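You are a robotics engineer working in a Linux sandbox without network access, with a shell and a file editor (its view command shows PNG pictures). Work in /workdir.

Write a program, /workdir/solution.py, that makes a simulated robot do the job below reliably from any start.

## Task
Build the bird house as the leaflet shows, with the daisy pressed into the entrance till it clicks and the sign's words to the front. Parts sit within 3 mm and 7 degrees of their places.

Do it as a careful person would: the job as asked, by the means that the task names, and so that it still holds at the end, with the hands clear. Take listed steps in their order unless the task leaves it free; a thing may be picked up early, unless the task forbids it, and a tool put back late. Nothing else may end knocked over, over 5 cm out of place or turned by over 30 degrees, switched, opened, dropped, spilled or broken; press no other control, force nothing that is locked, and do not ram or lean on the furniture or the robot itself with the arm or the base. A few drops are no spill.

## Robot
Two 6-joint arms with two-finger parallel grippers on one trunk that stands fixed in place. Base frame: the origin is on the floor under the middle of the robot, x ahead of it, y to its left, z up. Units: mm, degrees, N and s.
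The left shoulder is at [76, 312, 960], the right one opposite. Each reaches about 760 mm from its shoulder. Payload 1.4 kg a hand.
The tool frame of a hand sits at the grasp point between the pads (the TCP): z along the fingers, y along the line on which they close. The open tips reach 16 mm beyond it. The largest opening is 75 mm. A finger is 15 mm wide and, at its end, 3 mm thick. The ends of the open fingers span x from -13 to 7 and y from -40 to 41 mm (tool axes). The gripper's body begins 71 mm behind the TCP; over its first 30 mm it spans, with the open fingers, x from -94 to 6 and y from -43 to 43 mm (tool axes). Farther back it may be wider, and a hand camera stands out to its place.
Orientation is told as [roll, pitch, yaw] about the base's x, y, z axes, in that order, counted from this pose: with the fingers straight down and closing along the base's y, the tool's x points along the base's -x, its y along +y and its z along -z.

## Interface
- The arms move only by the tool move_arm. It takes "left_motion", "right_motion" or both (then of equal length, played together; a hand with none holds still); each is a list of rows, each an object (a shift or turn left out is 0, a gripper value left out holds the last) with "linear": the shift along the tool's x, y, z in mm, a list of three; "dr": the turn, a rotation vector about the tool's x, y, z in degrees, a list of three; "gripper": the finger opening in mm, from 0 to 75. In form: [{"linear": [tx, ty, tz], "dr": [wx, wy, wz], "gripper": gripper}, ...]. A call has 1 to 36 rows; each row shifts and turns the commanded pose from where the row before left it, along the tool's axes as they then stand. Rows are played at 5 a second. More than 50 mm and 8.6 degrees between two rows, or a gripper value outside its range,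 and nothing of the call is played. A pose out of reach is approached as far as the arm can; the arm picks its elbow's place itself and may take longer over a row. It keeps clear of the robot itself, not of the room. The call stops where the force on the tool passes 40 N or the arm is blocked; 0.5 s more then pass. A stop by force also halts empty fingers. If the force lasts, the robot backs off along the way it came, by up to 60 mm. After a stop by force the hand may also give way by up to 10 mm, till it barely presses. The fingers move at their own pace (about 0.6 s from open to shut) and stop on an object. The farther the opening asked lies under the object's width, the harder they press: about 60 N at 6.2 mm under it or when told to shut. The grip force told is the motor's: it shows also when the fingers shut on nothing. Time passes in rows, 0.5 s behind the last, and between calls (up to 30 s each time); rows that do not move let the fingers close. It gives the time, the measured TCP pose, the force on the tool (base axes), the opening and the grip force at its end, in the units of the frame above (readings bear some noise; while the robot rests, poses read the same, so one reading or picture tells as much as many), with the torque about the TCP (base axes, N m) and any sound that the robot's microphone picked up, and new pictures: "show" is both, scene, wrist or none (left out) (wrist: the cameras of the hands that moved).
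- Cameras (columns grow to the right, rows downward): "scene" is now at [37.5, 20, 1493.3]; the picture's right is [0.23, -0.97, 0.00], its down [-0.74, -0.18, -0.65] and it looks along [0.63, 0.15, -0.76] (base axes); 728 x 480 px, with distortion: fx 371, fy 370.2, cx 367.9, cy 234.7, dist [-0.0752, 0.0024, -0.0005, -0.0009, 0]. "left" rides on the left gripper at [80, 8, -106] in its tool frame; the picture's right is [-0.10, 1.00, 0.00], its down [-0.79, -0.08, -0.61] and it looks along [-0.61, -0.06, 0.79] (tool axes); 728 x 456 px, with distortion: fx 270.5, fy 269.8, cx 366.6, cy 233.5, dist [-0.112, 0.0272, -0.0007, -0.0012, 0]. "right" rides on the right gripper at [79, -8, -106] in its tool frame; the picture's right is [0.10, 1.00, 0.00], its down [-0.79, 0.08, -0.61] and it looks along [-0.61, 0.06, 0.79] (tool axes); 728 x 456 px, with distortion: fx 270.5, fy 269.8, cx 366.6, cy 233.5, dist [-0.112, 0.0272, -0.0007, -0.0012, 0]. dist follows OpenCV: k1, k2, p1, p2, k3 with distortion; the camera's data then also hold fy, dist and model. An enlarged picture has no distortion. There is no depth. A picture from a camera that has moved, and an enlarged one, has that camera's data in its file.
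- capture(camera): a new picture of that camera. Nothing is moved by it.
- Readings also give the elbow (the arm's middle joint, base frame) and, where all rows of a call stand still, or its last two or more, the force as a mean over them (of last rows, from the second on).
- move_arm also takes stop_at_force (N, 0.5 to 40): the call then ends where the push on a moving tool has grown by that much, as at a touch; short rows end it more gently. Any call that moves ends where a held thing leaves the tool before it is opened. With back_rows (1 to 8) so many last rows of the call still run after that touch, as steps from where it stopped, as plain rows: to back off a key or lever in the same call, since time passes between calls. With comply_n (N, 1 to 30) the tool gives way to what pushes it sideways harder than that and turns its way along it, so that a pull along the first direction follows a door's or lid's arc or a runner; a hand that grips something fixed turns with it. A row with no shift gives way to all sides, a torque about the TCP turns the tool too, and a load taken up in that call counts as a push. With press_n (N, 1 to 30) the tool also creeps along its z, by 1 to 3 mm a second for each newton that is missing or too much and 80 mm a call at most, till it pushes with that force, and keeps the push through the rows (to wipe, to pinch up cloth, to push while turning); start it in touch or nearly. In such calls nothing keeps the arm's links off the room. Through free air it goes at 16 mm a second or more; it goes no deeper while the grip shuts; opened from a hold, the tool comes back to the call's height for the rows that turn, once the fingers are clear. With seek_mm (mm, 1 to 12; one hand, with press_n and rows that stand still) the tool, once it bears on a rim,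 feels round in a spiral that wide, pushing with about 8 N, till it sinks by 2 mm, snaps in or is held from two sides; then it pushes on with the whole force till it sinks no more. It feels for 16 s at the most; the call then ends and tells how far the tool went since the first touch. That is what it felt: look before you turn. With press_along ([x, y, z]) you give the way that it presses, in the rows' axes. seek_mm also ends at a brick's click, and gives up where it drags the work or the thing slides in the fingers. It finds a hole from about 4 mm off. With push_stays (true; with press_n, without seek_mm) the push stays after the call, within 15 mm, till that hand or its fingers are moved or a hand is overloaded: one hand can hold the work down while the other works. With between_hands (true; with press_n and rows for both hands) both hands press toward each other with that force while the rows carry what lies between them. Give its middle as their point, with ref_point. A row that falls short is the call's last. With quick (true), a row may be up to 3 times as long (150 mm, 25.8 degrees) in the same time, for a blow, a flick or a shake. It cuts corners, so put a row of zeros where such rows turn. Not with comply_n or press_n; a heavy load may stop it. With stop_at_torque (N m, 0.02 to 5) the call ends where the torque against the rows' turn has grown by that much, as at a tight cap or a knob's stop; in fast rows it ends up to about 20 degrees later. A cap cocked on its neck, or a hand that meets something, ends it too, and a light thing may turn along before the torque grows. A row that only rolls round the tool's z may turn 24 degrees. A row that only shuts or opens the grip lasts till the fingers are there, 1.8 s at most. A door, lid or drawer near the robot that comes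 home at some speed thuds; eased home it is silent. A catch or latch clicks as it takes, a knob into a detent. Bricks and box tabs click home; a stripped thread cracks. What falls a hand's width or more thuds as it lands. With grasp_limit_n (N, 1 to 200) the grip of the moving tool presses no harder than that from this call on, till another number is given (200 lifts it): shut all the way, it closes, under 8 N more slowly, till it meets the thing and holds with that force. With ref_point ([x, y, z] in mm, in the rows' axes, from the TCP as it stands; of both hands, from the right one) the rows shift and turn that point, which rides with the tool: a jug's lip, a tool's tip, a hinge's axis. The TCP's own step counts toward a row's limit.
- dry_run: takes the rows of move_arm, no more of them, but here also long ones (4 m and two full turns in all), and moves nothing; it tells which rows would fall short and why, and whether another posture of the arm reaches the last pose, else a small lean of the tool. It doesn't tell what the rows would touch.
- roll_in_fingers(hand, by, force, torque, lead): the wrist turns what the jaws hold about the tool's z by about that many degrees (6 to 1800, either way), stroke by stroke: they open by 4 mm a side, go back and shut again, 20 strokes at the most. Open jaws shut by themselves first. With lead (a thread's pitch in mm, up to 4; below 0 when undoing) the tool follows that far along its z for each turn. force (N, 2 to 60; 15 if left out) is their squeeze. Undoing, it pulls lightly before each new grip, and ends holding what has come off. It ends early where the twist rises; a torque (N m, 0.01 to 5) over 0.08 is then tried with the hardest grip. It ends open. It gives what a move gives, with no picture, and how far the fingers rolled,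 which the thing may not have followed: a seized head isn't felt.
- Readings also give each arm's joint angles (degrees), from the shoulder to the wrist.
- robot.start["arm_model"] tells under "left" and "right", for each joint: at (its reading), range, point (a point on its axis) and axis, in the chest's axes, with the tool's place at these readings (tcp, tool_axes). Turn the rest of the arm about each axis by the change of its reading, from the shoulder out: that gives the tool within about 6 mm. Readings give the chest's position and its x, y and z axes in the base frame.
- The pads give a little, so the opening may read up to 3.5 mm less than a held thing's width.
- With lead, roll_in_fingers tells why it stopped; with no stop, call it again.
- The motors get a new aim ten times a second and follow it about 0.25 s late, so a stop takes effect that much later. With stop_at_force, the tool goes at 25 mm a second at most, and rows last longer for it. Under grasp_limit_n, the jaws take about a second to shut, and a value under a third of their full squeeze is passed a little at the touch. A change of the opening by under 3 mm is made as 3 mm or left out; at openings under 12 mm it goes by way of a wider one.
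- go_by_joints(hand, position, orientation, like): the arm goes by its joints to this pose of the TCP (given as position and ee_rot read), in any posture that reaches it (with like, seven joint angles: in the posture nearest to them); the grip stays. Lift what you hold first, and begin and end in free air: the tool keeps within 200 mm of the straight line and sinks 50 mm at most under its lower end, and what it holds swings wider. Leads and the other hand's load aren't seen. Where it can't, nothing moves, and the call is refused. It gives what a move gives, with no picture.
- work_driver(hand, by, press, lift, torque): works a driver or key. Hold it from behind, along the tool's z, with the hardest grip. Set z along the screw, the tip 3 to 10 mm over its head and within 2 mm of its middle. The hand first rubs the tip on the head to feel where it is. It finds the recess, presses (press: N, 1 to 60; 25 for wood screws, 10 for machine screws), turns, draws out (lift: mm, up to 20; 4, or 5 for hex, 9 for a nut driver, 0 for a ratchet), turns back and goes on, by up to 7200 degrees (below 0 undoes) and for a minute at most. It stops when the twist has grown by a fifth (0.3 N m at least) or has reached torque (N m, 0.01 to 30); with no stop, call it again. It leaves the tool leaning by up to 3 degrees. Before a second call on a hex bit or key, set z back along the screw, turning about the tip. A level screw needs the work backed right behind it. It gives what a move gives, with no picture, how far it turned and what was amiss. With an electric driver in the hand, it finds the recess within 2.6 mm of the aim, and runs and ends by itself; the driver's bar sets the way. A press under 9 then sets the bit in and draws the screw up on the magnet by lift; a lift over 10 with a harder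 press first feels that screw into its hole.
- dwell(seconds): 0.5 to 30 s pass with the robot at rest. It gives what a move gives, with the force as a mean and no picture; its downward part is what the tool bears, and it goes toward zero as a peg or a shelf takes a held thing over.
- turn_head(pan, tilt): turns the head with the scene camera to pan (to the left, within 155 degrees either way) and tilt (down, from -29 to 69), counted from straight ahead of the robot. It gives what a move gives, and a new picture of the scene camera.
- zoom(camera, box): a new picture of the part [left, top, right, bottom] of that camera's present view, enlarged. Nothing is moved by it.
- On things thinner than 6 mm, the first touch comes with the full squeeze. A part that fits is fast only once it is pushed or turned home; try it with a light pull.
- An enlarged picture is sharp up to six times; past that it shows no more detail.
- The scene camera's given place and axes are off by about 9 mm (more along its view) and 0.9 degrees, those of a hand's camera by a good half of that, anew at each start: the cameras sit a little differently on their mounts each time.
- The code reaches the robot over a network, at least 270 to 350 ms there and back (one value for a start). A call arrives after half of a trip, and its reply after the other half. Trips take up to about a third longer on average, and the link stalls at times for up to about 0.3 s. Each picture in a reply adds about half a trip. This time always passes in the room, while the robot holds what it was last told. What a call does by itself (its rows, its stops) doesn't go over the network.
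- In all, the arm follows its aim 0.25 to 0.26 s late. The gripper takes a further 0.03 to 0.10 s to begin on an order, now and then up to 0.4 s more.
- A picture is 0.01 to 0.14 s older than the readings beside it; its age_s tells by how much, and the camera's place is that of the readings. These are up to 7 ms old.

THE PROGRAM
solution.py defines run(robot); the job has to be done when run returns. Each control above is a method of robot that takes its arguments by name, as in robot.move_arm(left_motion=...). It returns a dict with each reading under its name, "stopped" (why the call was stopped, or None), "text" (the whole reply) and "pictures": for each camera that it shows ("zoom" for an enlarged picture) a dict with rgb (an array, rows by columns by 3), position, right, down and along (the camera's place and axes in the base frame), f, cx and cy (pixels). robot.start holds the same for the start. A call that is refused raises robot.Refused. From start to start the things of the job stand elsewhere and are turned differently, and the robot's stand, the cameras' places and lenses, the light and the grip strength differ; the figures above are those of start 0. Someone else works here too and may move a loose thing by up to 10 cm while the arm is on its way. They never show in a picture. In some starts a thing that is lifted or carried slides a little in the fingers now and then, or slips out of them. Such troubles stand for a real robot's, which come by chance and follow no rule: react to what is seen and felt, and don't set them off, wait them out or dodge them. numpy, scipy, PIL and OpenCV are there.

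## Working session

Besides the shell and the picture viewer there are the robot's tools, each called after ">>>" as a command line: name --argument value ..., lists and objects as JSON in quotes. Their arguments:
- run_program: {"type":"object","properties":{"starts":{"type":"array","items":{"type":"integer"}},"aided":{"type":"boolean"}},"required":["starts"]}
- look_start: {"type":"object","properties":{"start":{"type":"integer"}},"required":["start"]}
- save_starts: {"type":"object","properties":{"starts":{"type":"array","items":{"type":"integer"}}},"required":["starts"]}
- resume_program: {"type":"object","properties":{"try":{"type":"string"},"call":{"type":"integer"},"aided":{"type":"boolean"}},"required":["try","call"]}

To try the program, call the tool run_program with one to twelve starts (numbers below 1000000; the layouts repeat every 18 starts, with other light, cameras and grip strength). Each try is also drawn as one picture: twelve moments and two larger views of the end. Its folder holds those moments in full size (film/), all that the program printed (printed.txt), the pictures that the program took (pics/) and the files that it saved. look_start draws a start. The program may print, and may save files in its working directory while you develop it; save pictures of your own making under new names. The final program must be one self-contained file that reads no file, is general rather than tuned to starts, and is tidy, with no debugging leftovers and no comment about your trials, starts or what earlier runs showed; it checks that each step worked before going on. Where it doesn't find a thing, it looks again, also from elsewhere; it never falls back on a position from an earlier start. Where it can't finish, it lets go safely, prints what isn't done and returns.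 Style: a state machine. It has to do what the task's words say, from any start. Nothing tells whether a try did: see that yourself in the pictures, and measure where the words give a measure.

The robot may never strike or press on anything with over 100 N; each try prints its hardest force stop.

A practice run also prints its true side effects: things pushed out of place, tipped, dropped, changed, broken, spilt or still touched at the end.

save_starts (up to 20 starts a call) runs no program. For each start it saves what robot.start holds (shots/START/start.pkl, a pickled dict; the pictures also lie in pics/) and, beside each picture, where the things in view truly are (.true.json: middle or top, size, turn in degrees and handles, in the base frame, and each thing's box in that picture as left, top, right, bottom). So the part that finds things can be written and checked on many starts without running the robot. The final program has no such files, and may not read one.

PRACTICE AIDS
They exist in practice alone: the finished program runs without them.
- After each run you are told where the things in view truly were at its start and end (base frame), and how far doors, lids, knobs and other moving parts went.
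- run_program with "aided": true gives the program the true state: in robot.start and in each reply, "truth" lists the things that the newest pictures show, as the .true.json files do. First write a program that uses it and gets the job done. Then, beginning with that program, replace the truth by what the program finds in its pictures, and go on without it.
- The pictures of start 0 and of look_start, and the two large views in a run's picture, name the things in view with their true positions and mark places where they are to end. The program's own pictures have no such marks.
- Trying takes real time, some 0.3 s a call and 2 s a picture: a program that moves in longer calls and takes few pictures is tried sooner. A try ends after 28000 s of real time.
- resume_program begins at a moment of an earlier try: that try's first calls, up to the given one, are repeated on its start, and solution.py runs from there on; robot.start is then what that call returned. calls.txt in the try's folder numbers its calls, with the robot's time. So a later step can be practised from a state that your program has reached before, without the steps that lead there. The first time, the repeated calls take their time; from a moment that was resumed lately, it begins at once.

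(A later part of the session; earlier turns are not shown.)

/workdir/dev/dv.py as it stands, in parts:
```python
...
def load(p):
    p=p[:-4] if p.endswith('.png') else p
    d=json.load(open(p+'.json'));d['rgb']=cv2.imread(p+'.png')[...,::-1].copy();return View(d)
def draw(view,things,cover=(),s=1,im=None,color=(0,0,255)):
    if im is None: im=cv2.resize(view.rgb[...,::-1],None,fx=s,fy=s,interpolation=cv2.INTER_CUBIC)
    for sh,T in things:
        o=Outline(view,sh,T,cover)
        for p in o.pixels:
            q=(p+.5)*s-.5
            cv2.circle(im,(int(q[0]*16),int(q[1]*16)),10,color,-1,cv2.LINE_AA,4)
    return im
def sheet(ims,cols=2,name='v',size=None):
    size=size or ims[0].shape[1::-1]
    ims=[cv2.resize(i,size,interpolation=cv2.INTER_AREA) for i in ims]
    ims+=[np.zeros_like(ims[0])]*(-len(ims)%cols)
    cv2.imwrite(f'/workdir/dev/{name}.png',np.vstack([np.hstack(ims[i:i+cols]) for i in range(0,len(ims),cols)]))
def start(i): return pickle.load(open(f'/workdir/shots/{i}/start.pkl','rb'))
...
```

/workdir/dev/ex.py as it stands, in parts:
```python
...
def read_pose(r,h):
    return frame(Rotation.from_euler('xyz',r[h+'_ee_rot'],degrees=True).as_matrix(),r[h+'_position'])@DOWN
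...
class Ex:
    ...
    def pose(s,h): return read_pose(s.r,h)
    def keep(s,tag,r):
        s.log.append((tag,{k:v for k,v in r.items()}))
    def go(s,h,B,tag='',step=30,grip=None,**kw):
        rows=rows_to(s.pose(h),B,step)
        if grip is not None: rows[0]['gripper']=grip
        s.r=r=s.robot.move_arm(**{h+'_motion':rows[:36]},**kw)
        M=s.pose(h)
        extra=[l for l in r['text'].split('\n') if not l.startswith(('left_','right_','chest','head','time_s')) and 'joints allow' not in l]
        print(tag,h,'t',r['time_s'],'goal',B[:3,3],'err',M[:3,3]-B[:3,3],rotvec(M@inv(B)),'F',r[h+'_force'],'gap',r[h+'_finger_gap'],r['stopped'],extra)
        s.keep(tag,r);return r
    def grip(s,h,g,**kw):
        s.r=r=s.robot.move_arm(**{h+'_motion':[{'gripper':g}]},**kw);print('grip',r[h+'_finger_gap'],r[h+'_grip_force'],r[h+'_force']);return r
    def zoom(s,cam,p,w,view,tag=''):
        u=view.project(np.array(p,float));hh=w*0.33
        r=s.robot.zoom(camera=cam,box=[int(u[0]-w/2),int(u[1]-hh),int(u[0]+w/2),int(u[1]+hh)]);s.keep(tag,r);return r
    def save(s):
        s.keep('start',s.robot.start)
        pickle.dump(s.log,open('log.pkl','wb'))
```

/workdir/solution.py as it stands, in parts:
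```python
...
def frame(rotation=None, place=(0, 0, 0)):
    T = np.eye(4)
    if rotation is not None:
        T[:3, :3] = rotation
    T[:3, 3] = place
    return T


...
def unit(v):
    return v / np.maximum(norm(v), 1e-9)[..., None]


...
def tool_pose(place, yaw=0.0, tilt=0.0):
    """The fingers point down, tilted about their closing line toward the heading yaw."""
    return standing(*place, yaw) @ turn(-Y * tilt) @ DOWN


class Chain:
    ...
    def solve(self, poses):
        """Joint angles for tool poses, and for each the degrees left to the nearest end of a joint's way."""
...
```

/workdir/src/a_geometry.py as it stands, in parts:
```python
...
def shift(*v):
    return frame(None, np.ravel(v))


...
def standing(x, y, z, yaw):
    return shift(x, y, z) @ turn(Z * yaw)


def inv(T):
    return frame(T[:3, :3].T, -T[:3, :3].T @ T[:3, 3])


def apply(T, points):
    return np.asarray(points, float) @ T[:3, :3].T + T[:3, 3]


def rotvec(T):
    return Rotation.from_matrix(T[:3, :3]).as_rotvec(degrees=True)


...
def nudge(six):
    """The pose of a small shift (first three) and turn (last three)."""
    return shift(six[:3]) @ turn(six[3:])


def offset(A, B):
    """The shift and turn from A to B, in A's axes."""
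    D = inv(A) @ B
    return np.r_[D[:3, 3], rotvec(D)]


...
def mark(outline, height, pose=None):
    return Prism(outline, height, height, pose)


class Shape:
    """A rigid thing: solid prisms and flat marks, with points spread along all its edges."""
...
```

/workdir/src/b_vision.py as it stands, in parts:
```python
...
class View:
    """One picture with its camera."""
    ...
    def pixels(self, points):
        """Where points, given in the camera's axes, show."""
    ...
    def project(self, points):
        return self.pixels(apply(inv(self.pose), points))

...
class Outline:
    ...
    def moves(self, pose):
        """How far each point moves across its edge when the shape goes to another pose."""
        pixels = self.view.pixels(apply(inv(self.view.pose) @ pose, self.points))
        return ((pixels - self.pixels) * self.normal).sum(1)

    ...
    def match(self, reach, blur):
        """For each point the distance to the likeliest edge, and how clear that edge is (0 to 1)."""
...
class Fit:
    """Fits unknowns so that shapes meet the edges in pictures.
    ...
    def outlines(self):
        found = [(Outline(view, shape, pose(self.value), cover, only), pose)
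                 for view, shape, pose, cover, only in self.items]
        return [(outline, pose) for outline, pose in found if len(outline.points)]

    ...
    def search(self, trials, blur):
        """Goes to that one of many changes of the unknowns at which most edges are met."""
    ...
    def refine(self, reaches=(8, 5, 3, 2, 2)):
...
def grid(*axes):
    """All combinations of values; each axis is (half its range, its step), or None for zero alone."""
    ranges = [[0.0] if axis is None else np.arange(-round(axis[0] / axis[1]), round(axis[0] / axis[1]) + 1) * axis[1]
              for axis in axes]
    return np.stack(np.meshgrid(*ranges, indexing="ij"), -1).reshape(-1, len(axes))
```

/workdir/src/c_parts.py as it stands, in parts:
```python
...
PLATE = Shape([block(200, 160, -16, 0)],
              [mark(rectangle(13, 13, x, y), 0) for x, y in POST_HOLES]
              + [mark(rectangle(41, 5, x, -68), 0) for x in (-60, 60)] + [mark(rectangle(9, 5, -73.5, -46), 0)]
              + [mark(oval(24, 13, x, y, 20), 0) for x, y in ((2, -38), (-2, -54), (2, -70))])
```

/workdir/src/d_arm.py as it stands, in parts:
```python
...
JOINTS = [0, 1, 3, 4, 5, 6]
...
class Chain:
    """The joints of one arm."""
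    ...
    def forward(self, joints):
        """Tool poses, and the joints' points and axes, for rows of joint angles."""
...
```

```bash
cd /workdir/dev && cat > cal.py <<'EOF'
from dv import *
exec(open('/workdir/dev/ex.py').read())
from scipy.optimize import least_squares
for run in sys.argv[1:]:
    log=pickle.load(open(f'/workdir/runs/{run}/log.pkl','rb'))
    st=log[-1][1]
    t=[t for t in st['truth'] if t['name']=='lawn plate'][0]
    P=standing(t['centre'][0],t['centre'][1],766,t['yaw'])
    for h in ('left','right'):
        ch=Chain(st['arm_model'][h],np.array(st['chest position']))
        D=[]
        for tag,r in log:
            if tag!='cal '+h: continue
            v=View(r['pictures'][h]);C=v.pose
            f=Fit([(v,PLATE,lambda x:C@inv(nudge(x))@inv(C)@P)],[15,15,15,5,5,5])
            f.search(grid(None,None,None,(8,.3),(8,.3),(6,2)),2.4).refine((12,8,5,3,2,2))
            M=read_pose(r,h);q=np.array(r[h+'_joint angles'])[JOINTS]
            Ct=C@nudge(f.value);E=inv(M)@C
            o=Ct@inv(E)
            if f.support>.5: D.append((q,M,Ct,E,np.array(r[h+'_ft_torque'])))
            print(h,q,'dp',o[:3,3]-M[:3,3],'drot',rotvec(o@inv(M)),'%.2f'%f.support, 'fk',offset(ch.forward(q[None])[0][0],M)[:3])
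        Q=np.array([d[0] for d in D])
        def res(x,mode):
            dq=np.tile(x[:6],(len(Q),1))
            T0,pts,ax=ch.forward(Q)
            if mode:
                cog=np.array([apply(T,[-44,0,-110]) for T in T0])
                tau=np.einsum('nja,nja->nj',np.cross(cog[:,None]-pts,[0,0,-1]),ax)/300
                dq=dq+tau*x[12:18]
            T1=ch.forward(Q+dq)[0]
            out=[]
            for d,a,b in zip(D,T0,T1):
                pred=nudge(np.r_[x[18:21],0,0,0])@b@inv(a)@d[1]@d[3]@nudge(x[6:12])
                e=offset(pred@inv(d[3]),d[2]@inv(d[3]));out.append(e*[1,1,1,3,3,3])
            return np.r_[np.ravel(out),x*0.1]
        for mode in (0,1):
            s=least_squares(res,np.zeros(21),args=(mode,),loss='soft_l1')
            R=s.fun[:-21].reshape(-1,6)/[1,1,1,3,3,3]
            print(mode,'off',s.x[:6],'cam',s.x[6:12],'sag',s.x[12:18],'base',s.x[18:],'\n   rms',R.std(0))
EOF
python3 cal.py 004_start0 004_start4 | grep -v "^right \[" | cut -c1-170
```

```text
left [ 27.6  40.9  65.4  71.2  85.  -65.8] dp [-2.51  2.52  3.21] drot [0.32 2.23 0.77] 0.77 fk [-0.38 -0.14 -0.03]
left [ 33.9  44.2  49.7  69.5  77.9 -35.4] dp [-5.61  7.03  0.33] drot [-0.84  1.52  0.45] 0.94 fk [-0.16  0.38  0.21]
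left [ 34.5  28.8  74.2  54.5 111.4  41. ] dp [-4.89 -0.2  -1.2 ] drot [-0.21  1.16  0.29] 0.94 fk [ 0.37 -0.36 -0.25]
left [ 29.6  25.6  73.1  72.7  78.9 -53.4] dp [-5.81  4.12  1.73] drot [-1.05  1.67  0.51] 0.94 fk [-0.28  0.15 -0.29]
left [33.7 26.5 72.1 62.6 92.8  8. ] dp [-6.03  1.78  1.29] drot [-0.37  1.42  0.34] 0.97 fk [ 0.   -0.56 -0.07]
left [ 25.9  14.   91.4  51.6  64.1 -46.2] dp [-7.38  5.06  0.85] drot [-1.05  1.59  0.1 ] 0.90 fk [-0.03 -0.46  0.54]
left [ 35.7  33.9  65.3  54.6 108.6  33.8] dp [-4.18 -1.08 -1.84] drot [-0.02  1.71 -0.01] 0.96 fk [ 0.28 -0.08  0.47]
left [29.1 33.1 77.9 62.7 91.2 10.2] dp [-5.02 -0.73  2.28] drot [-0.43  1.15  0.52] 0.90 fk [ 0.51 -0.45  0.18]
left [37.1 33.  69.9 52.9 97.9 16.1] dp [-5.9   1.86 -0.82] drot [-0.23  1.34  0.25] 0.97 fk [-0.26 -1.12  0.12]
left [ 28.   29.7  71.   50.9  77.9 -20.9] dp [-6.96  3.82 -0.51] drot [-0.97  1.59 -0.07] 0.90 fk [-0.55 -0.59  0.1 ]
left [ 35.3  43.7  59.6  75.1  87.8 -64. ] dp [-5.56  5.43  0.44] drot [-0.98  1.77  0.82] 0.92 fk [ 0.17 -0.09 -0.07]
left [ 35.5  35.3  69.6  64.1  85.5 -20.9] dp [-6.78  1.99  0.19] drot [-0.31  1.33  0.29] 0.91 fk [-0.33  0.09  0.07]
left [25.7 40.2 52.7 73.8 91.7  7.5] dp [-6.81 -2.23  1.73] drot [-0.55  0.95  0.41] 0.84 fk [ 0.12  0.19 -0.05]
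left [34.7 58.1 33.8 83.4 92.8 27.9] dp [-2.71  1.25  1.5 ] drot [-0.2   1.36  0.77] 0.94 fk [-0.29 -0.14 -0.01]
left [ 27.1  23.9  76.   57.9  70.4 -39.2] dp [-7.17  4.72 -0.13] drot [-1.07  1.62  0.13] 0.95 fk [-0.36 -0.47  0.71]
left [ 34.2  29.9  81.5  57.8 100.7  45.5] dp [-3.04  0.11  1.79] drot [-0.12  1.39  0.64] 0.96 fk [ 0.09 -0.28 -0.3 ]
left [ 24.9  29.3  73.3  63.9  81.5 -33.9] dp [-6.43  1.91  2.33] drot [-0.98  1.44  0.39] 0.92 fk [ 0.36 -0.19  0.09]
left [ 39.4  18.4  87.5  43.5 115.2  35.7] dp [-6.2  -0.34 -2.81] drot [0.02 1.13 0.05] 0.96 fk [ 0.11 -0.24 -0.07]
left [ 23.4  26.6  85.4  56.4  73.3 -54.9] dp [-10.45  -4.35   1.24] drot [1.81 0.13 0.96] 0.71 fk [-0.05 -0.53  0.39]
left [ 29.   25.5  79.9  43.8  79.  -17. ] dp [-6.87  5.41 -0.63] drot [-0.89  1.44  0.01] 0.86 fk [-0.2  -0.04 -0.32]
left [ 27.   21.8  86.2  59.1  78.6 -42.1] dp [-7.04  2.69  1.87] drot [-0.98  1.44  0.4 ] 0.86 fk [ 0.07 -0.39 -0.07]
left [ 34.7  48.4  51.8  62.6  83.1 -22.2] dp [-5.57  5.16 -0.26] drot [-0.69  1.47  0.44] 0.92 fk [-0.05  0.04  0.2 ]
0 off [-0.65  0.18 -0.17  1.35 -1.28  1.23] cam [-0.85  3.28 -5.51 -0.51 -0.64  1.02] sag [0. 0. 0. 0. 0. 0.] base [ 0.99 -0.64 -4.85] 
   rms [1.63 1.64 0.92 0.46 0.62 0.12]
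1 off [-0.57 -1.48  0.7   1.53 -1.25  1.39] cam [-0.61  2.73 -5.4  -0.5  -0.69  1.08] sag [-0.    0.75 -0.58  0.73 -0.35 -0.  ] base [ 3.36 -1.45 -6.96] 
   rms [1.54 1.59 0.9  0.45 0.63 0.11]
0 off [-0.18 -0.77  0.36 -0.14 -0.61  1.47] cam [ 0.78  0.37 -6.35 -0.84  0.31 -0.97] sag [-0.  0.  0. -0. -0. -0.] base [-0.77  1.74 -7.36] 
   rms [0.49 0.87 0.54 0.12 0.15 0.12]
1 off [-0.19 -1.8   1.12 -0.1  -0.61  1.5 ] cam [ 0.72  0.62 -6.61 -0.84  0.33 -1.  ] sag [ 0.    0.48 -0.55 -0.01  0.03 -0.02] base [ 0.01  2.38 -8.74] 
   rms [0.48 0.85 0.51 0.12 0.17 0.12]
left [ 34.9  27.   87.4  62.4  85.3 -58. ] dp [-4.48 11.19  3.36] drot [-0.87  0.44 -3.36] 0.94 fk [-0.19 -0.16 -0.27]
left [ 37.8  42.2  59.5  74.4  86.8 -34.9] dp [-5.68  8.78  3.02] drot [-1.    0.69 -3.61] 0.96 fk [-0.5  -0.   -0.61]
left [40.  44.  56.5 77.4 92.  43.6] dp [-10.36  -2.99   5.38] drot [-0.82  0.93 -3.76] 0.95 fk [-0.07 -0.64 -0.06]
left [ 42.2  29.3  73.5  59.   81.  -27.2] dp [-8.83 11.    0.2 ] drot [-0.27 -0.2  -3.76] 0.98 fk [-0.51 -0.44 -0.06]
left [ 43.2  17.9  88.6  53.6 114.1  49.5] dp [-15.16  -6.39  -1.53] drot [ 1.01  1.04 -3.87] 0.97 fk [ 0.5  -0.19  0.01]
left [ 36.8  39.5  67.7  72.9  90.4 -37.4] dp [-7.77  7.16  4.19] drot [-0.87  0.62 -3.19] 0.88 fk [-0.   -0.21 -0.21]
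left [ 38.6  14.   89.4  67.4  80.6 -44.4] dp [-4.35 11.36  2.71] drot [-0.82  0.01 -3.45] 0.97 fk [-0.29  0.23 -0.  ]
left [43.2 14.6 88.2 58.3 95.7 17.1] dp [-15.3    1.81   1.57] drot [ 0.24  0.46 -4.06] 0.97 fk [ 0.16 -0.22 -0.49]
left [ 35.7   0.7 106.9  45.6  68.5 -36.6] dp [-9.48 10.84 -1.89] drot [-0.35 -1.36 -3.55] 0.94 fk [-0.26 -0.28  0.08]
left [ 44.6  23.2  81.3  52.2 112.1  42.4] dp [-13.37  -2.93  -1.4 ] drot [ 1.02  1.24 -3.77] 0.95 fk [ 0.34 -0.25 -0.45]
left [37.5 21.4 95.3 57.9 92.1 19. ] dp [-12.64  -0.41   4.56] drot [-0.78  0.43 -3.7 ] 0.90 fk [ 0.23 -0.59 -0.27]
left [36.5 46.5 50.8 81.6 92.9 65.7] dp [-8.57 -9.13  5.2 ] drot [-0.99  0.68 -3.64] 0.85 fk [ 0.4  -0.12 -0.2 ]
left [ 45.7  22.8  85.1  48.5 101.3  24.5] dp [-14.82   2.47  -0.7 ] drot [ 0.71  0.52 -3.84] 0.97 fk [ 0.13 -0.22 -0.29]
left [ 36.5  16.6  89.   45.   82.4 -13.8] dp [-13.12   7.96  -1.75] drot [ 0.27 -0.73 -3.88] 0.97 fk [-0.04 -0.17  0.16]
left [ 43.8  31.4  79.9  67.1  87.8 -55.9] dp [-3.04 11.53  2.87] drot [-1.05  0.88 -3.14] 0.97 fk [-0.28  0.05 -0.44]
left [ 44.6  23.5  86.8  57.5  87.3 -11.6] dp [-10.67   8.34   1.6 ] drot [-0.3   0.36 -3.78] 0.95 fk [-0.14 -0.39 -0.02]
left [32.6 24.4 78.1 64.8 93.2 14.4] dp [-14.61  -0.94   3.02] drot [-0.4   0.42 -4.  ] 0.89 fk [ 0.08 -0.41 -0.11]
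left [42.3 40.6 65.  70.  93.4 35.9] dp [-11.86  -1.22   4.58] drot [-0.62  1.02 -3.67] 0.96 fk [-0.21 -0.47 -0.84]
left [ 36.2  10.5  94.   50.7  74.1 -31.1] dp [-9.98 10.39 -0.76] drot [-0.31 -0.86 -3.68] 0.97 fk [-0.18 -0.66  0.32]
left [ 34.5  31.4  63.2  71.6  83.4 -24.6] dp [-10.41   6.57   2.25] drot [-0.62 -0.06 -3.98] 0.95 fk [-0.37 -0.49 -0.25]
left [ 43.3  20.9  94.9  55.8 102.7  55.2] dp [-12.46  -4.28   2.51] drot [-0.19  1.27 -3.63] 0.97 fk [ 0.46 -0.47 -0.24]
left [ 32.6  15.6  93.   57.2  82.7 -26.1] dp [-10.27   7.55   2.19] drot [-0.45  0.02 -3.88] 0.94 fk [-0.34 -0.21  0.05]
0 off [-0.11 -0.22  0.95 -0.68 -1.3  -0.8 ] cam [ -0.64  -1.09 -12.85   0.07  -1.86   2.24] sag [-0. -0.  0. -0. -0.  0.] base [ 0.98  1.23 -1.88] 
   rms [0.73 1.   0.5  0.1  0.15 0.19]
1 off [-0.08 -2.07  2.09 -0.51 -1.26 -0.75] cam [ -0.48  -3.37 -10.85  -0.03  -1.89   2.24] sag [ 0.    0.87 -0.8   2.41  2.38 -0.03] base [ 3.22 -0.5  -1.7 ] 
   rms [0.65 0.94 0.45 0.09 0.14 0.19]
0 off [-0.91  0.24 -0.44  3.91  0.94  0.36] cam [-0.19  0.81 -1.1  -0.17  0.01 -0.09] sag [ 0.  0.  0.  0. -0.  0.] base [ 9.09  5.51 -8.3 ] 
   rms [2.45 1.21 1.73 0.26 0.62 0.12]
1 off [-0.74 -1.37  0.79  4.06  0.82  0.66] cam [-0.59 -1.81  1.54 -0.27 -0.04 -0.28] sag [ 0.    0.74 -1.13  4.2   2.78  0.02] base [11.7   6.11 -7.79] 
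   rms [2.37 0.96 1.65 0.24 0.56 0.12]
```

```bash
cd /workdir/dev && python3 - <<'EOF'
from dv import *
ims=[]
for run in ('004_start0','004_start4'):
    log=pickle.load(open(f'/workdir/runs/{run}/log.pkl','rb'))
    got={}
    for tag,r in log:
        if tag.startswith('part'): got[tag]=r['pictures']['zoom']['rgb'][:,124:604,::-1]
    ims+=[got['part '+n] for n in ('corner post','entrance gable','picket fence','garden sign','wooden bird','daisy ring')]
sheet(ims[:6]+ims[9:],3)
EOF
```

```text
(no output)
```

View /workdir/dev/v.png

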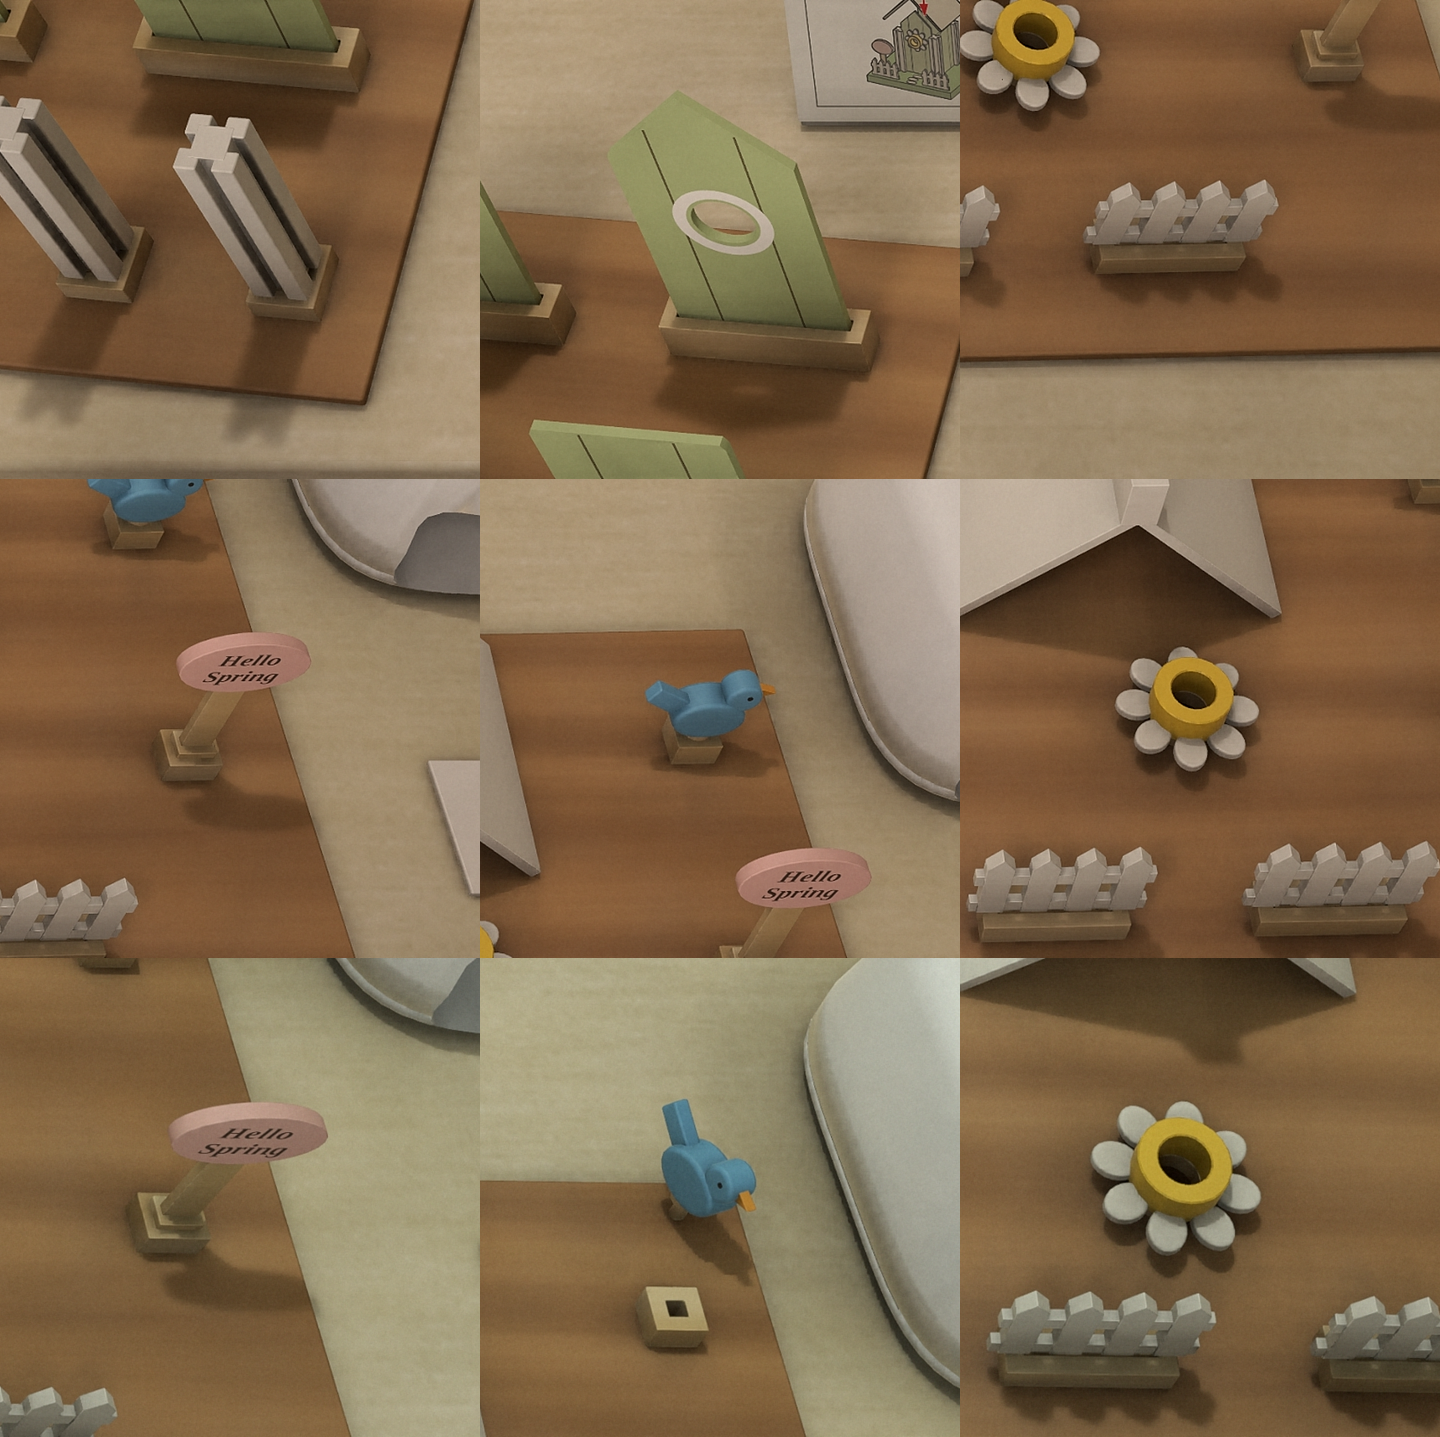

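```bash
cd /workdir && cat src/*.py dev/ex.py - > solution.py <<'EOF'
def run(robot):
    e=Ex(robot)
    h='left'
    ch=Chain(robot.start['arm_model'][h],np.array(robot.start['chest position']))
    e.go('right',tool_pose([250,-480,1000],-20,0))
    r=robot.turn_head(pan=0,tilt=45);e.keep('head',r);sv=View(r['pictures']['scene'])
    e.go(h,tool_pose([380,250,1050],-10,40))
    p=np.array([400,50,1100.]);c=unit(p+[0,50,0]-sv.pose[:3,3])
    z=unit(np.cross(np.cross(c,-Y),c))
    for name,y in (('side',c),('side2',-c),('front',np.cross(z,-c)),('back',np.cross(z,c))):
        G=frame(np.array([np.cross(y,z),y,z]).T,p)
        q,room=ch.solve([G]);print(name,q,room)
        if room[0]<0: continue
        e.go(h,G)
        e.go(h,G,name,grip=40,show='scene')
        e.zoom('scene',apply(G,[-20,0,-40]),150,sv,'z'+name)
        e.zoom('scene',apply(G,[-20,0,-100]),300,sv,'zz'+name)
    e.go(h,tool_pose([400,170,950],-10,0))
    for g in (75,50,30,10,0):
        e.grip(h,g);e.keep('gap',e.grip(h,g,show='wrist'))
        e.keep('gapz',robot.zoom(camera=h,box=[256,170,496,328]))
    e.save()
EOF
```

```text
(no output)
```

>>> run_program --starts '[3]' --aided true

```text
start 3: the program ran to its end; ended at 41 s after 31 calls; force stops 0; side effects: none; picture: runs/005_start3/film.png
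truly, at the start (base frame, mm): lawn plate middle [331.0, 16.0, 758.0], turned -99.0 degrees; corner post middle [224.0, 416.0, 812.0], turned -92.0 degrees; corner post middle [221.0, 346.0, 812.0], turned -92.0 degrees; corner post middle [218.0, 276.0, 812.0], turned -92.0 degrees; corner post middle [216.0, 206.0, 812.0], turned -92.0 degrees; side wall middle [312.0, 372.0, 806.0], turned -92.0 degrees; side wall middle [307.0, 242.0, 806.0], turned -92.0 degrees; plain gable middle [422.0, 368.0, 833.0], turned -92.0 degrees; entrance gable middle [417.0, 238.0, 833.0], turned -92.0 degrees; pitched roof middle [436.0, -233.0, 802.0], turned -96.0 degrees; picket fence middle [252.0, -172.0, 782.0], turned -96.0 degrees; picket fence middle [241.0, -271.0, 782.0], turned -96.0 degrees; garden sign middle [311.0, -360.0, 800.0], turned -96.0 degrees; wooden bird middle [425.0, -376.0, 779.0], turned -96.0 degrees; daisy ring middle [325.0, -214.0, 768.0], turned 32.0 degrees; roof board middle [352.0, -269.0, 759.0], turned -96.0 degrees
truly, at the end (base frame, mm): lawn plate middle [331.0, 16.0, 758.0], turned -99.0 degrees; corner post middle [221.0, 346.0, 812.0], turned -92.0 degrees; corner post middle [218.0, 276.0, 812.0], turned -92.0 degrees; corner post middle [216.0, 206.0, 812.0], turned -92.0 degrees; side wall middle [312.0, 372.0, 806.0], turned -92.0 degrees; side wall middle [307.0, 242.0, 806.0], turned -92.0 degrees; plain gable middle [422.0, 368.0, 833.0], turned -92.0 degrees; entrance gable middle [417.0, 238.0, 833.0], turned -92.0 degrees; pitched roof middle [436.0, -233.0, 802.0], turned -96.0 degrees; picket fence middle [252.0, -172.0, 782.0], turned -96.0 degrees; picket fence middle [241.0, -271.0, 782.0], turned -96.0 degrees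; garden sign middle [311.0, -360.0, 800.0], turned -96.0 degrees; wooden bird middle [425.0, -376.0, 779.0], turned -96.0 degrees; daisy ring middle [325.0, -214.0, 768.0], turned 32.0 degrees; wall board middle [330.0, 306.0, 763.0], turned -92.0 degrees; gel swatch tile middle [290.0, -500.0, 751.0], turned -90.0 degrees
 right t 2.2 goal [ 250. -480. 1000.] err [-0.5 -1.1 -1.2] [-0.19  0.07 -0.1 ] F [2.2, -0.5, 0.8] gap 74.9 None []
 left t 6.6 goal [ 380.  250. 1050.] err [-1.   0.5 -1.5] [-0.16  0.43  0.01] F [3.3, 0.5, 2.4] gap 74.9 None []
side [[ 13.77   5.58 108.18  -2.49  22.23  28.03]] [20.23]
 left t 9.8 goal [ 400.   50. 1100.] err [2.  1.5 1.4] [ 0.09 -0.55  0.48] F [0.3, 0.0, 2.0] gap 74.9 None []
side left t 11.3 goal [ 400.   50. 1100.] err [-0.3 -1.3  1.2] [ 0.01 -0.35 -0.09] F [-0.9, 0.1, 0.8] gap 40.0 None []
side2 [[ 16.77  -4.26 132.79 -19.61  25.05 210.6 ]] [-92.6]
front [[ 12.67   8.33 119.46 -15.48  21.21 116.92]] [1.08]
 left t 16.1 goal [ 400.   50. 1100.] err [-0.6 -1.5 -2.4] [ 0.13  0.38 -0.65] F [1.2, -0.3, -0.9] gap 40.0 None []
front left t 17.3 goal [ 400.   50. 1100.] err [-0.1  0.1 -0.6] [-0.17  0.2   0.22] F [1.4, -0.1, -2.3] gap 40.0 None []
back [[ 18.    -7.16 120.89  -5.63  26.21 -58.5 ]] [24.21]
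 left t 19.5 goal [ 400.   50. 1100.] err [ 0.8  2.5 -2.6] [  21.13 -173.42  -25.62] F [-0.1, -0.3, -0.3] gap 40.0 None ['left hand out of reach, approached as far as the arm can: row 1 (row 1: joint 6 at its end (1 is at the shoulder); short by 2.0 mm and 4.0 degrees)']
back left t 20.6 goal [ 400.   50. 1100.] err [ 0.8  3.8 -2.1] [  20.11 -170.35  -26.84] F [2.9, -1.1, -0.5] gap 40.0 None ['left hand out of reach, approached as far as the arm can: row 1 (row 1: joint 6 at its end (1 is at the shoulder); short by 2.0 mm and 4.0 degrees)']
 left t 25.7 goal [400. 170. 950.] err [-0.4  0.1  1.4] [-0.36  0.27  0.3 ] F [4.3, -1.5, 1.2] gap 40.0 None []
grip 74.9 0.1 [1.5, 0.3, 0.8]
grip 74.9 0.1 [1.5, 0.5, 1.1]
grip 49.9 0.0 [1.0, -0.3, 0.7]
grip 49.9 0.1 [1.0, 0.3, 0.8]
grip 30.1 0.1 [1.0, -0.5, 0.4]
grip 30.1 0.1 [0.5, -0.2, -1.4]
grip 9.9 0.1 [0.5, -1.1, 0.6]
grip 9.9 0.0 [2.0, 0.2, 0.1]
grip 0.0 44.6 [-0.2, 1.3, -0.5]
grip 0.0 43.8 [0.0, 0.5, -0.6]
```

```bash
cd /workdir/dev && python3 - <<'EOF'
from dv import *
exec(open('/workdir/dev/ex.py').read())
log=pickle.load(open(sorted(glob.glob('/workdir/runs/*start3/log.pkl'))[-1],'rb'))
ims=[]
for tag,r in log:
    if tag in('side','side2','front','back'): M=read_pose(r,'left')
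    if tag.startswith('z'):
        v=View(r['pictures']['zoom'])
        S=5 if not tag.startswith('zz') else 2
        W,H=728,480
        u,w=np.meshgrid(np.arange(W),np.arange(H))
        zz=(u-W+40*S)/S; xx=(w-H*(.72 if S==5 else .55))/S
        if 'side' in tag: P=np.stack([xx,0*xx+(-20 if tag.endswith('side') else 20),zz],-1)
        else: P=np.stack([0*xx,(w-H/2)/S,zz],-1)
        im=cv2.remap(v.rgb[...,::-1],v.project(apply(M,P)).astype(np.float32),None,cv2.INTER_CUBIC)
        im=(255*(im/255.)**.6).astype(np.uint8)
        st=10 if S==5 else 50
        for z in range(-300,41,st):
            c=int(z*S+W-40*S);cv2.line(im,(c,0),(c,8),(0,0,255));cv2.putText(im,str(z),(c-10,20),0,.35,(0,0,255))
        for x in range(-200,200,st):
            c=int(x*S+(H*(.72 if S==5 else .55) if 'side' in tag else H/2));cv2.line(im,(W-8,c),(W,c),(0,0,255));cv2.putText(im,str(x),(W-38,c+3),0,.35,(0,0,255))
        ims.append(im);print(tag)
sheet(ims)
EOF
```

```text
zside
zzside
zfront
zzfront
zback
zzback
```

View /workdir/dev/v.png

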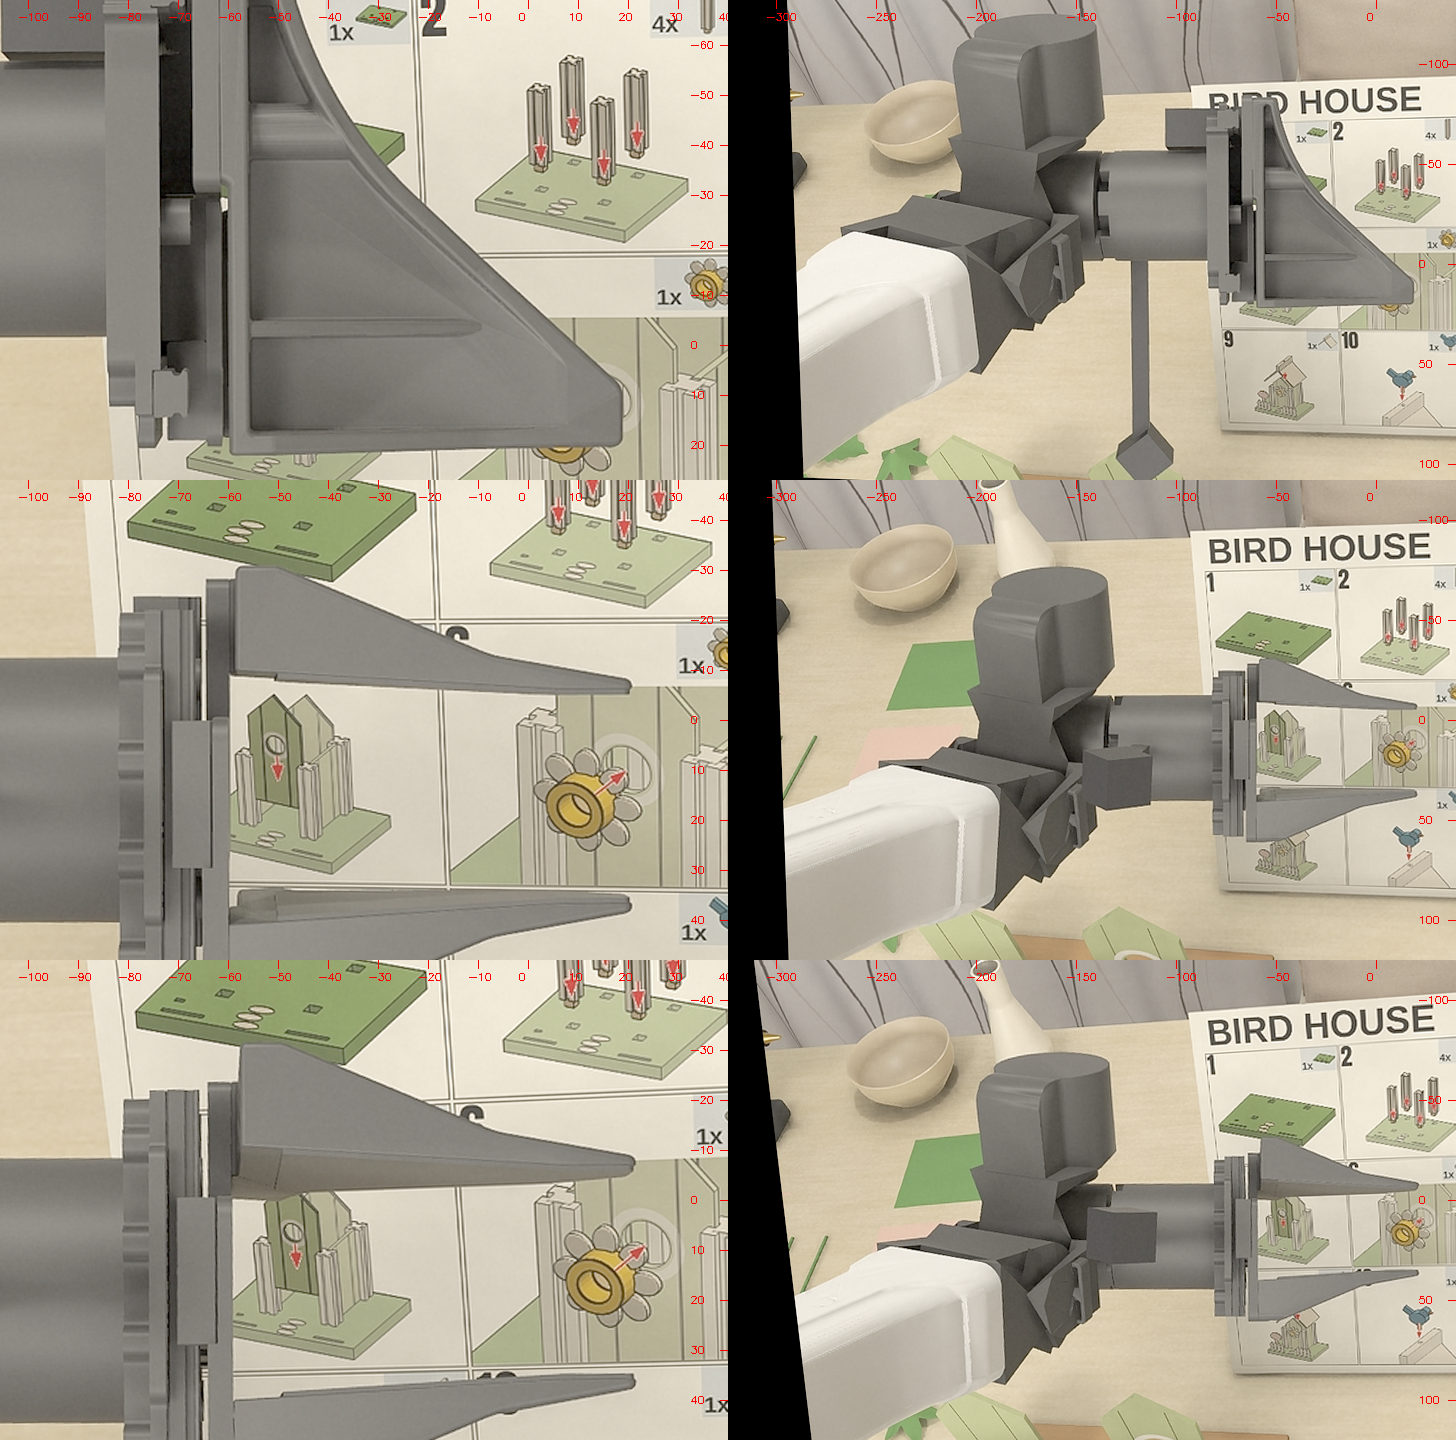

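```bash
cd /workdir/dev && cat > fing.py <<'EOF'
from dv import *
exec(open('/workdir/dev/ex.py').read())
from scipy.optimize import least_squares
log=pickle.load(open(sorted(glob.glob('/workdir/runs/005_start3/log.pkl'))[-1],'rb'))
SIDEWAYS=frame(np.array([Y,Z,X]).T)
V=[]
for tag,r in log:
    if tag=='gap': M=read_pose(r,'left');g=r['left_finger_gap']
    if tag=='gapz':
        v=View(r['pictures']['zoom']);v.pose=inv(M)@v.pose;V.append((v,g))
ims=[]
def rect(v,C):
    S=5;u,w=np.meshgrid(np.arange(728),np.arange(400))
    P=np.stack([6.5+0*u,(u-364)/S,22-w/S],-1)
    im=cv2.remap(v.rgb[...,::-1],v.pixels(apply(inv(C),P)).astype(np.float32),None,cv2.INTER_CUBIC)
    im=(255*(im/255.)**.6).astype(np.uint8)
    for y in range(-70,71,10): cv2.line(im,(364+y*S,0),(364+y*S,8),(0,0,255));cv2.putText(im,str(y),(354+y*S,20),0,.35,(0,0,255))
    for z in range(-50,21,10): cv2.line(im,(0,(22-z)*S),(8,(22-z)*S),(0,0,255));cv2.putText(im,str(z),(10,(22-z)*S+3),0,.35,(0,0,255))
    return im
if __name__=='__main__':
    print(V[0][0].pose)
    sheet([rect(v,v.pose) for v,g in (V[0],V[2],V[3],V[4])]+[V[0][0].rgb[...,::-1],V[3][0].rgb[...,::-1]])
EOF
python3 fing.py
```

```text
[[  -0.1    -0.79   -0.61   80.02]
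 [   1.     -0.08   -0.06    9.01]
 [  -0.     -0.61    0.79 -107.39]
 [   0.      0.      0.      1.  ]]
```

View /workdir/dev/v.png

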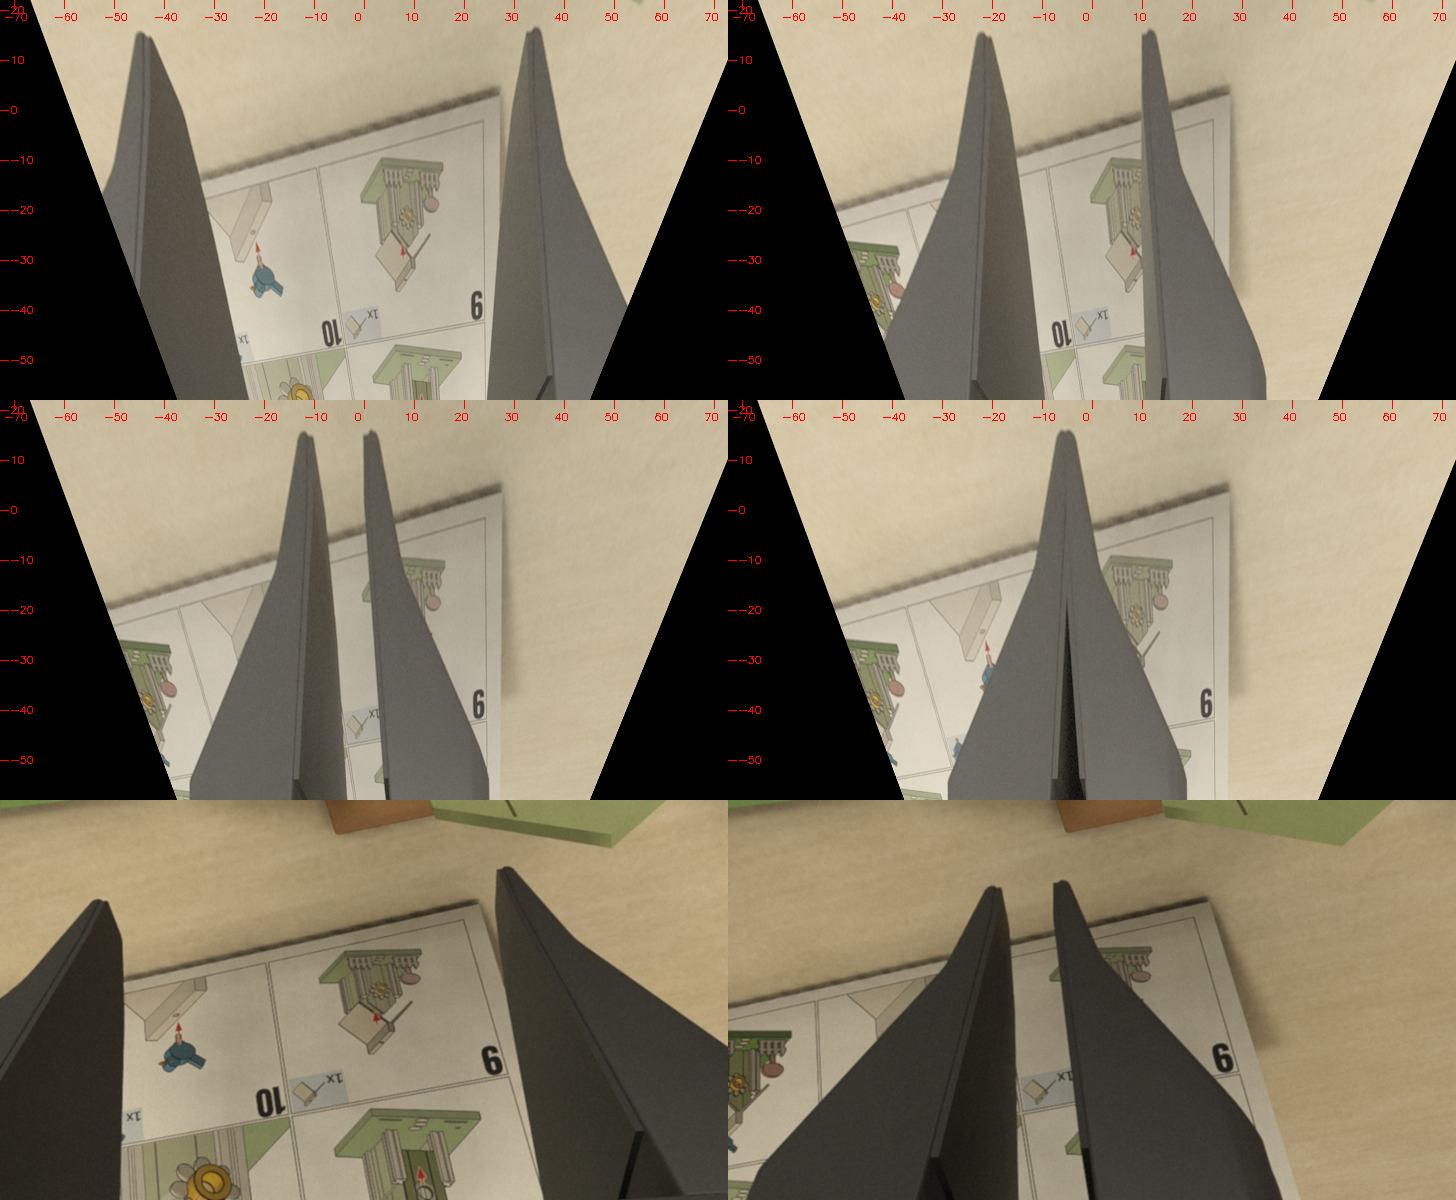

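```bash
cd /workdir/dev && cat > fing2.py <<'EOF'
from fing import *
def finger(p,s):
    o=np.array([(0.6,16),(p[0],16),(p[1],p[2]),(p[3],-46),(0.6,-46)])*(s,1)
    return Shape([],[mark(o,6.5,SIDEWAYS)],1.0)
p=np.array([2.0,5.8,-11.5,21.])
C0=V[0][0].pose
only=lambda q:(q[:,2]>-45)&((np.abs(q[:,1])>1)|(q[:,2]>15.9))
def run(p,x0=None):
    F={s:finger(p,s) for s in (-1,1)}
    f=Fit([(v,F[s],lambda x,s=s,g=g:C0@inv(nudge(x))@inv(C0)@shift(0,s*g/2,0),(),only) for v,g in V for s in (-1,1)],[5,5,8,.6,.6,.6])
    if x0 is None: f.search(grid((12,.5),(12,.5),(15,1.5),None,None,None),2.4).refine((12,8,5,3))
    else: f.value=x0
    return f.refine((3,2,2)),F
f,F=run(p)
for it in range(4):
    rows=[]
    for o,pose in f.outlines():
        gap,clear=o.match(3,.8)
        s=np.sign(o.points[:,1].mean())
        dy=o.moves(pose(f.value)@shift(0,s*.1,0))/.1
        k=np.abs(dy)>2
        rows+=list(zip(o.points[k,2],np.abs(o.points[k,1])+(gap/dy)[k]))
    R=np.array(rows)
    a=R[(R[:,0]>-8)&(R[:,0]<14)];b=R[(R[:,0]<-15)&(R[:,0]>-44)]
    la=least_squares(lambda c:np.polyval(c,a[:,0])-a[:,1],[0,0],loss='soft_l1',f_scale=.1).x
    lb=least_squares(lambda c:np.polyval(c,b[:,0])-b[:,1],[0,0],loss='soft_l1',f_scale=.1).x
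    zk=(lb[1]-la[1])/(la[0]-lb[0]);p=np.array([np.polyval(la,16),np.polyval(la,zk),zk,np.polyval(lb,-46)])
    f,F=run(p,f.value);print(p,f.value,f.support,f.doubt)
ims=[draw(v,[(F[s],f.items[2*i+k][2](f.value)) for k,s in enumerate((-1,1))]) for i,(v,g) in enumerate(V)]
sheet([ims[0],ims[4]])
# all start pictures
for h in ('left','right'):
  A=[]
  for i in range(18):
    st=start(i);v=View(st['pictures'][h]);v.pose=inv(read_pose(st,h))@v.pose;C=v.pose;g=st[h+'_finger_gap']
    ff=Fit([(v,F[s],lambda x,s=s:C@inv(nudge(x))@inv(C)@shift(0,s*g/2,0),(),only) for s in (-1,1)],[5,5,8,.6,.6,.6])
    ff.search(grid((12,.5),(12,.5),(18,1.5),None,None,None),1.4).refine((5,3,2,2))
    A.append(np.r_[ff.value,ff.support,C[:3,3]])
  A=np.array(A);print(A[:5]);print(h,A.mean(0),A.std(0))
EOF
python3 fing2.py
```

```text
[  1.89   5.87 -11.42  20.86] [ 3.79  0.39 -0.07 -0.52  0.46  0.11] 0.41074168273650924 [0.21 0.24 0.28 0.15 0.09 0.06]
[  1.74   6.11 -11.9   20.77] [ 3.76  0.6  -0.28 -0.44  0.46  0.06] 0.42578703006621516 [0.21 0.25 0.28 0.15 0.09 0.07]
[  1.62   6.5  -12.74  20.69] [ 4.    0.61 -0.93 -0.54  0.4   0.21] 0.4350511161208235 [0.19 0.23 0.25 0.14 0.08 0.07]
[  1.43   7.11 -14.27  20.66] [ 4.36  0.5  -1.7  -0.68  0.27  0.4 ] 0.5251467684239879 [0.16 0.21 0.23 0.12 0.07 0.07]
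[[  -4.05    0.63   -2.24   -0.35   -0.02    0.07    0.96   78.61    8.11 -107.55]
 [   1.7    -4.88   -3.63   -0.31   -0.05   -0.25    0.97   78.58    7.81 -107.24]
 [   4.88   -2.45   -3.36   -0.26    0.21   -0.01    0.96   78.31    8.03 -107.76]
 [   4.04    1.35   -1.25   -0.16    0.34    0.34    0.94   79.91    9.2  -107.42]
 [  -6.6    -4.07   -8.53    0.11   -0.3    -0.12    0.96   78.25    7.93 -107.47]]
left [   0.29   -1.22   -2.13   -0.13    0.04   -0.01    0.95   79.27    7.83 -107.23] [3.1  2.42 5.3  0.17 0.18 0.3  0.01 0.77 0.73 0.66]
[[   2.97    0.48   -1.98   -0.21    0.18    0.24    0.93   79.29   -8.17 -107.72]
 [   1.99   -3.5     3.75   -0.2     0.12   -0.02    0.94   79.49   -8.26 -107.62]
 [   0.72    2.9     5.82   -0.25   -0.     -0.1     0.96   79.2    -8.06 -107.85]
 [   0.18   -6.09    3.24    0.06   -0.16   -0.35    0.95   79.29   -7.61 -107.77]
 [   0.05   -0.94    2.84   -0.11    0.01    0.07    0.96   79.38   -8.13 -107.7 ]]
right [   0.27   -0.47   -0.2    -0.19    0.1     0.17    0.96   79.55   -7.88 -107.64] [2.68 3.34 4.74 0.15 0.1  0.25 0.01 0.37 0.37 0.26]
```

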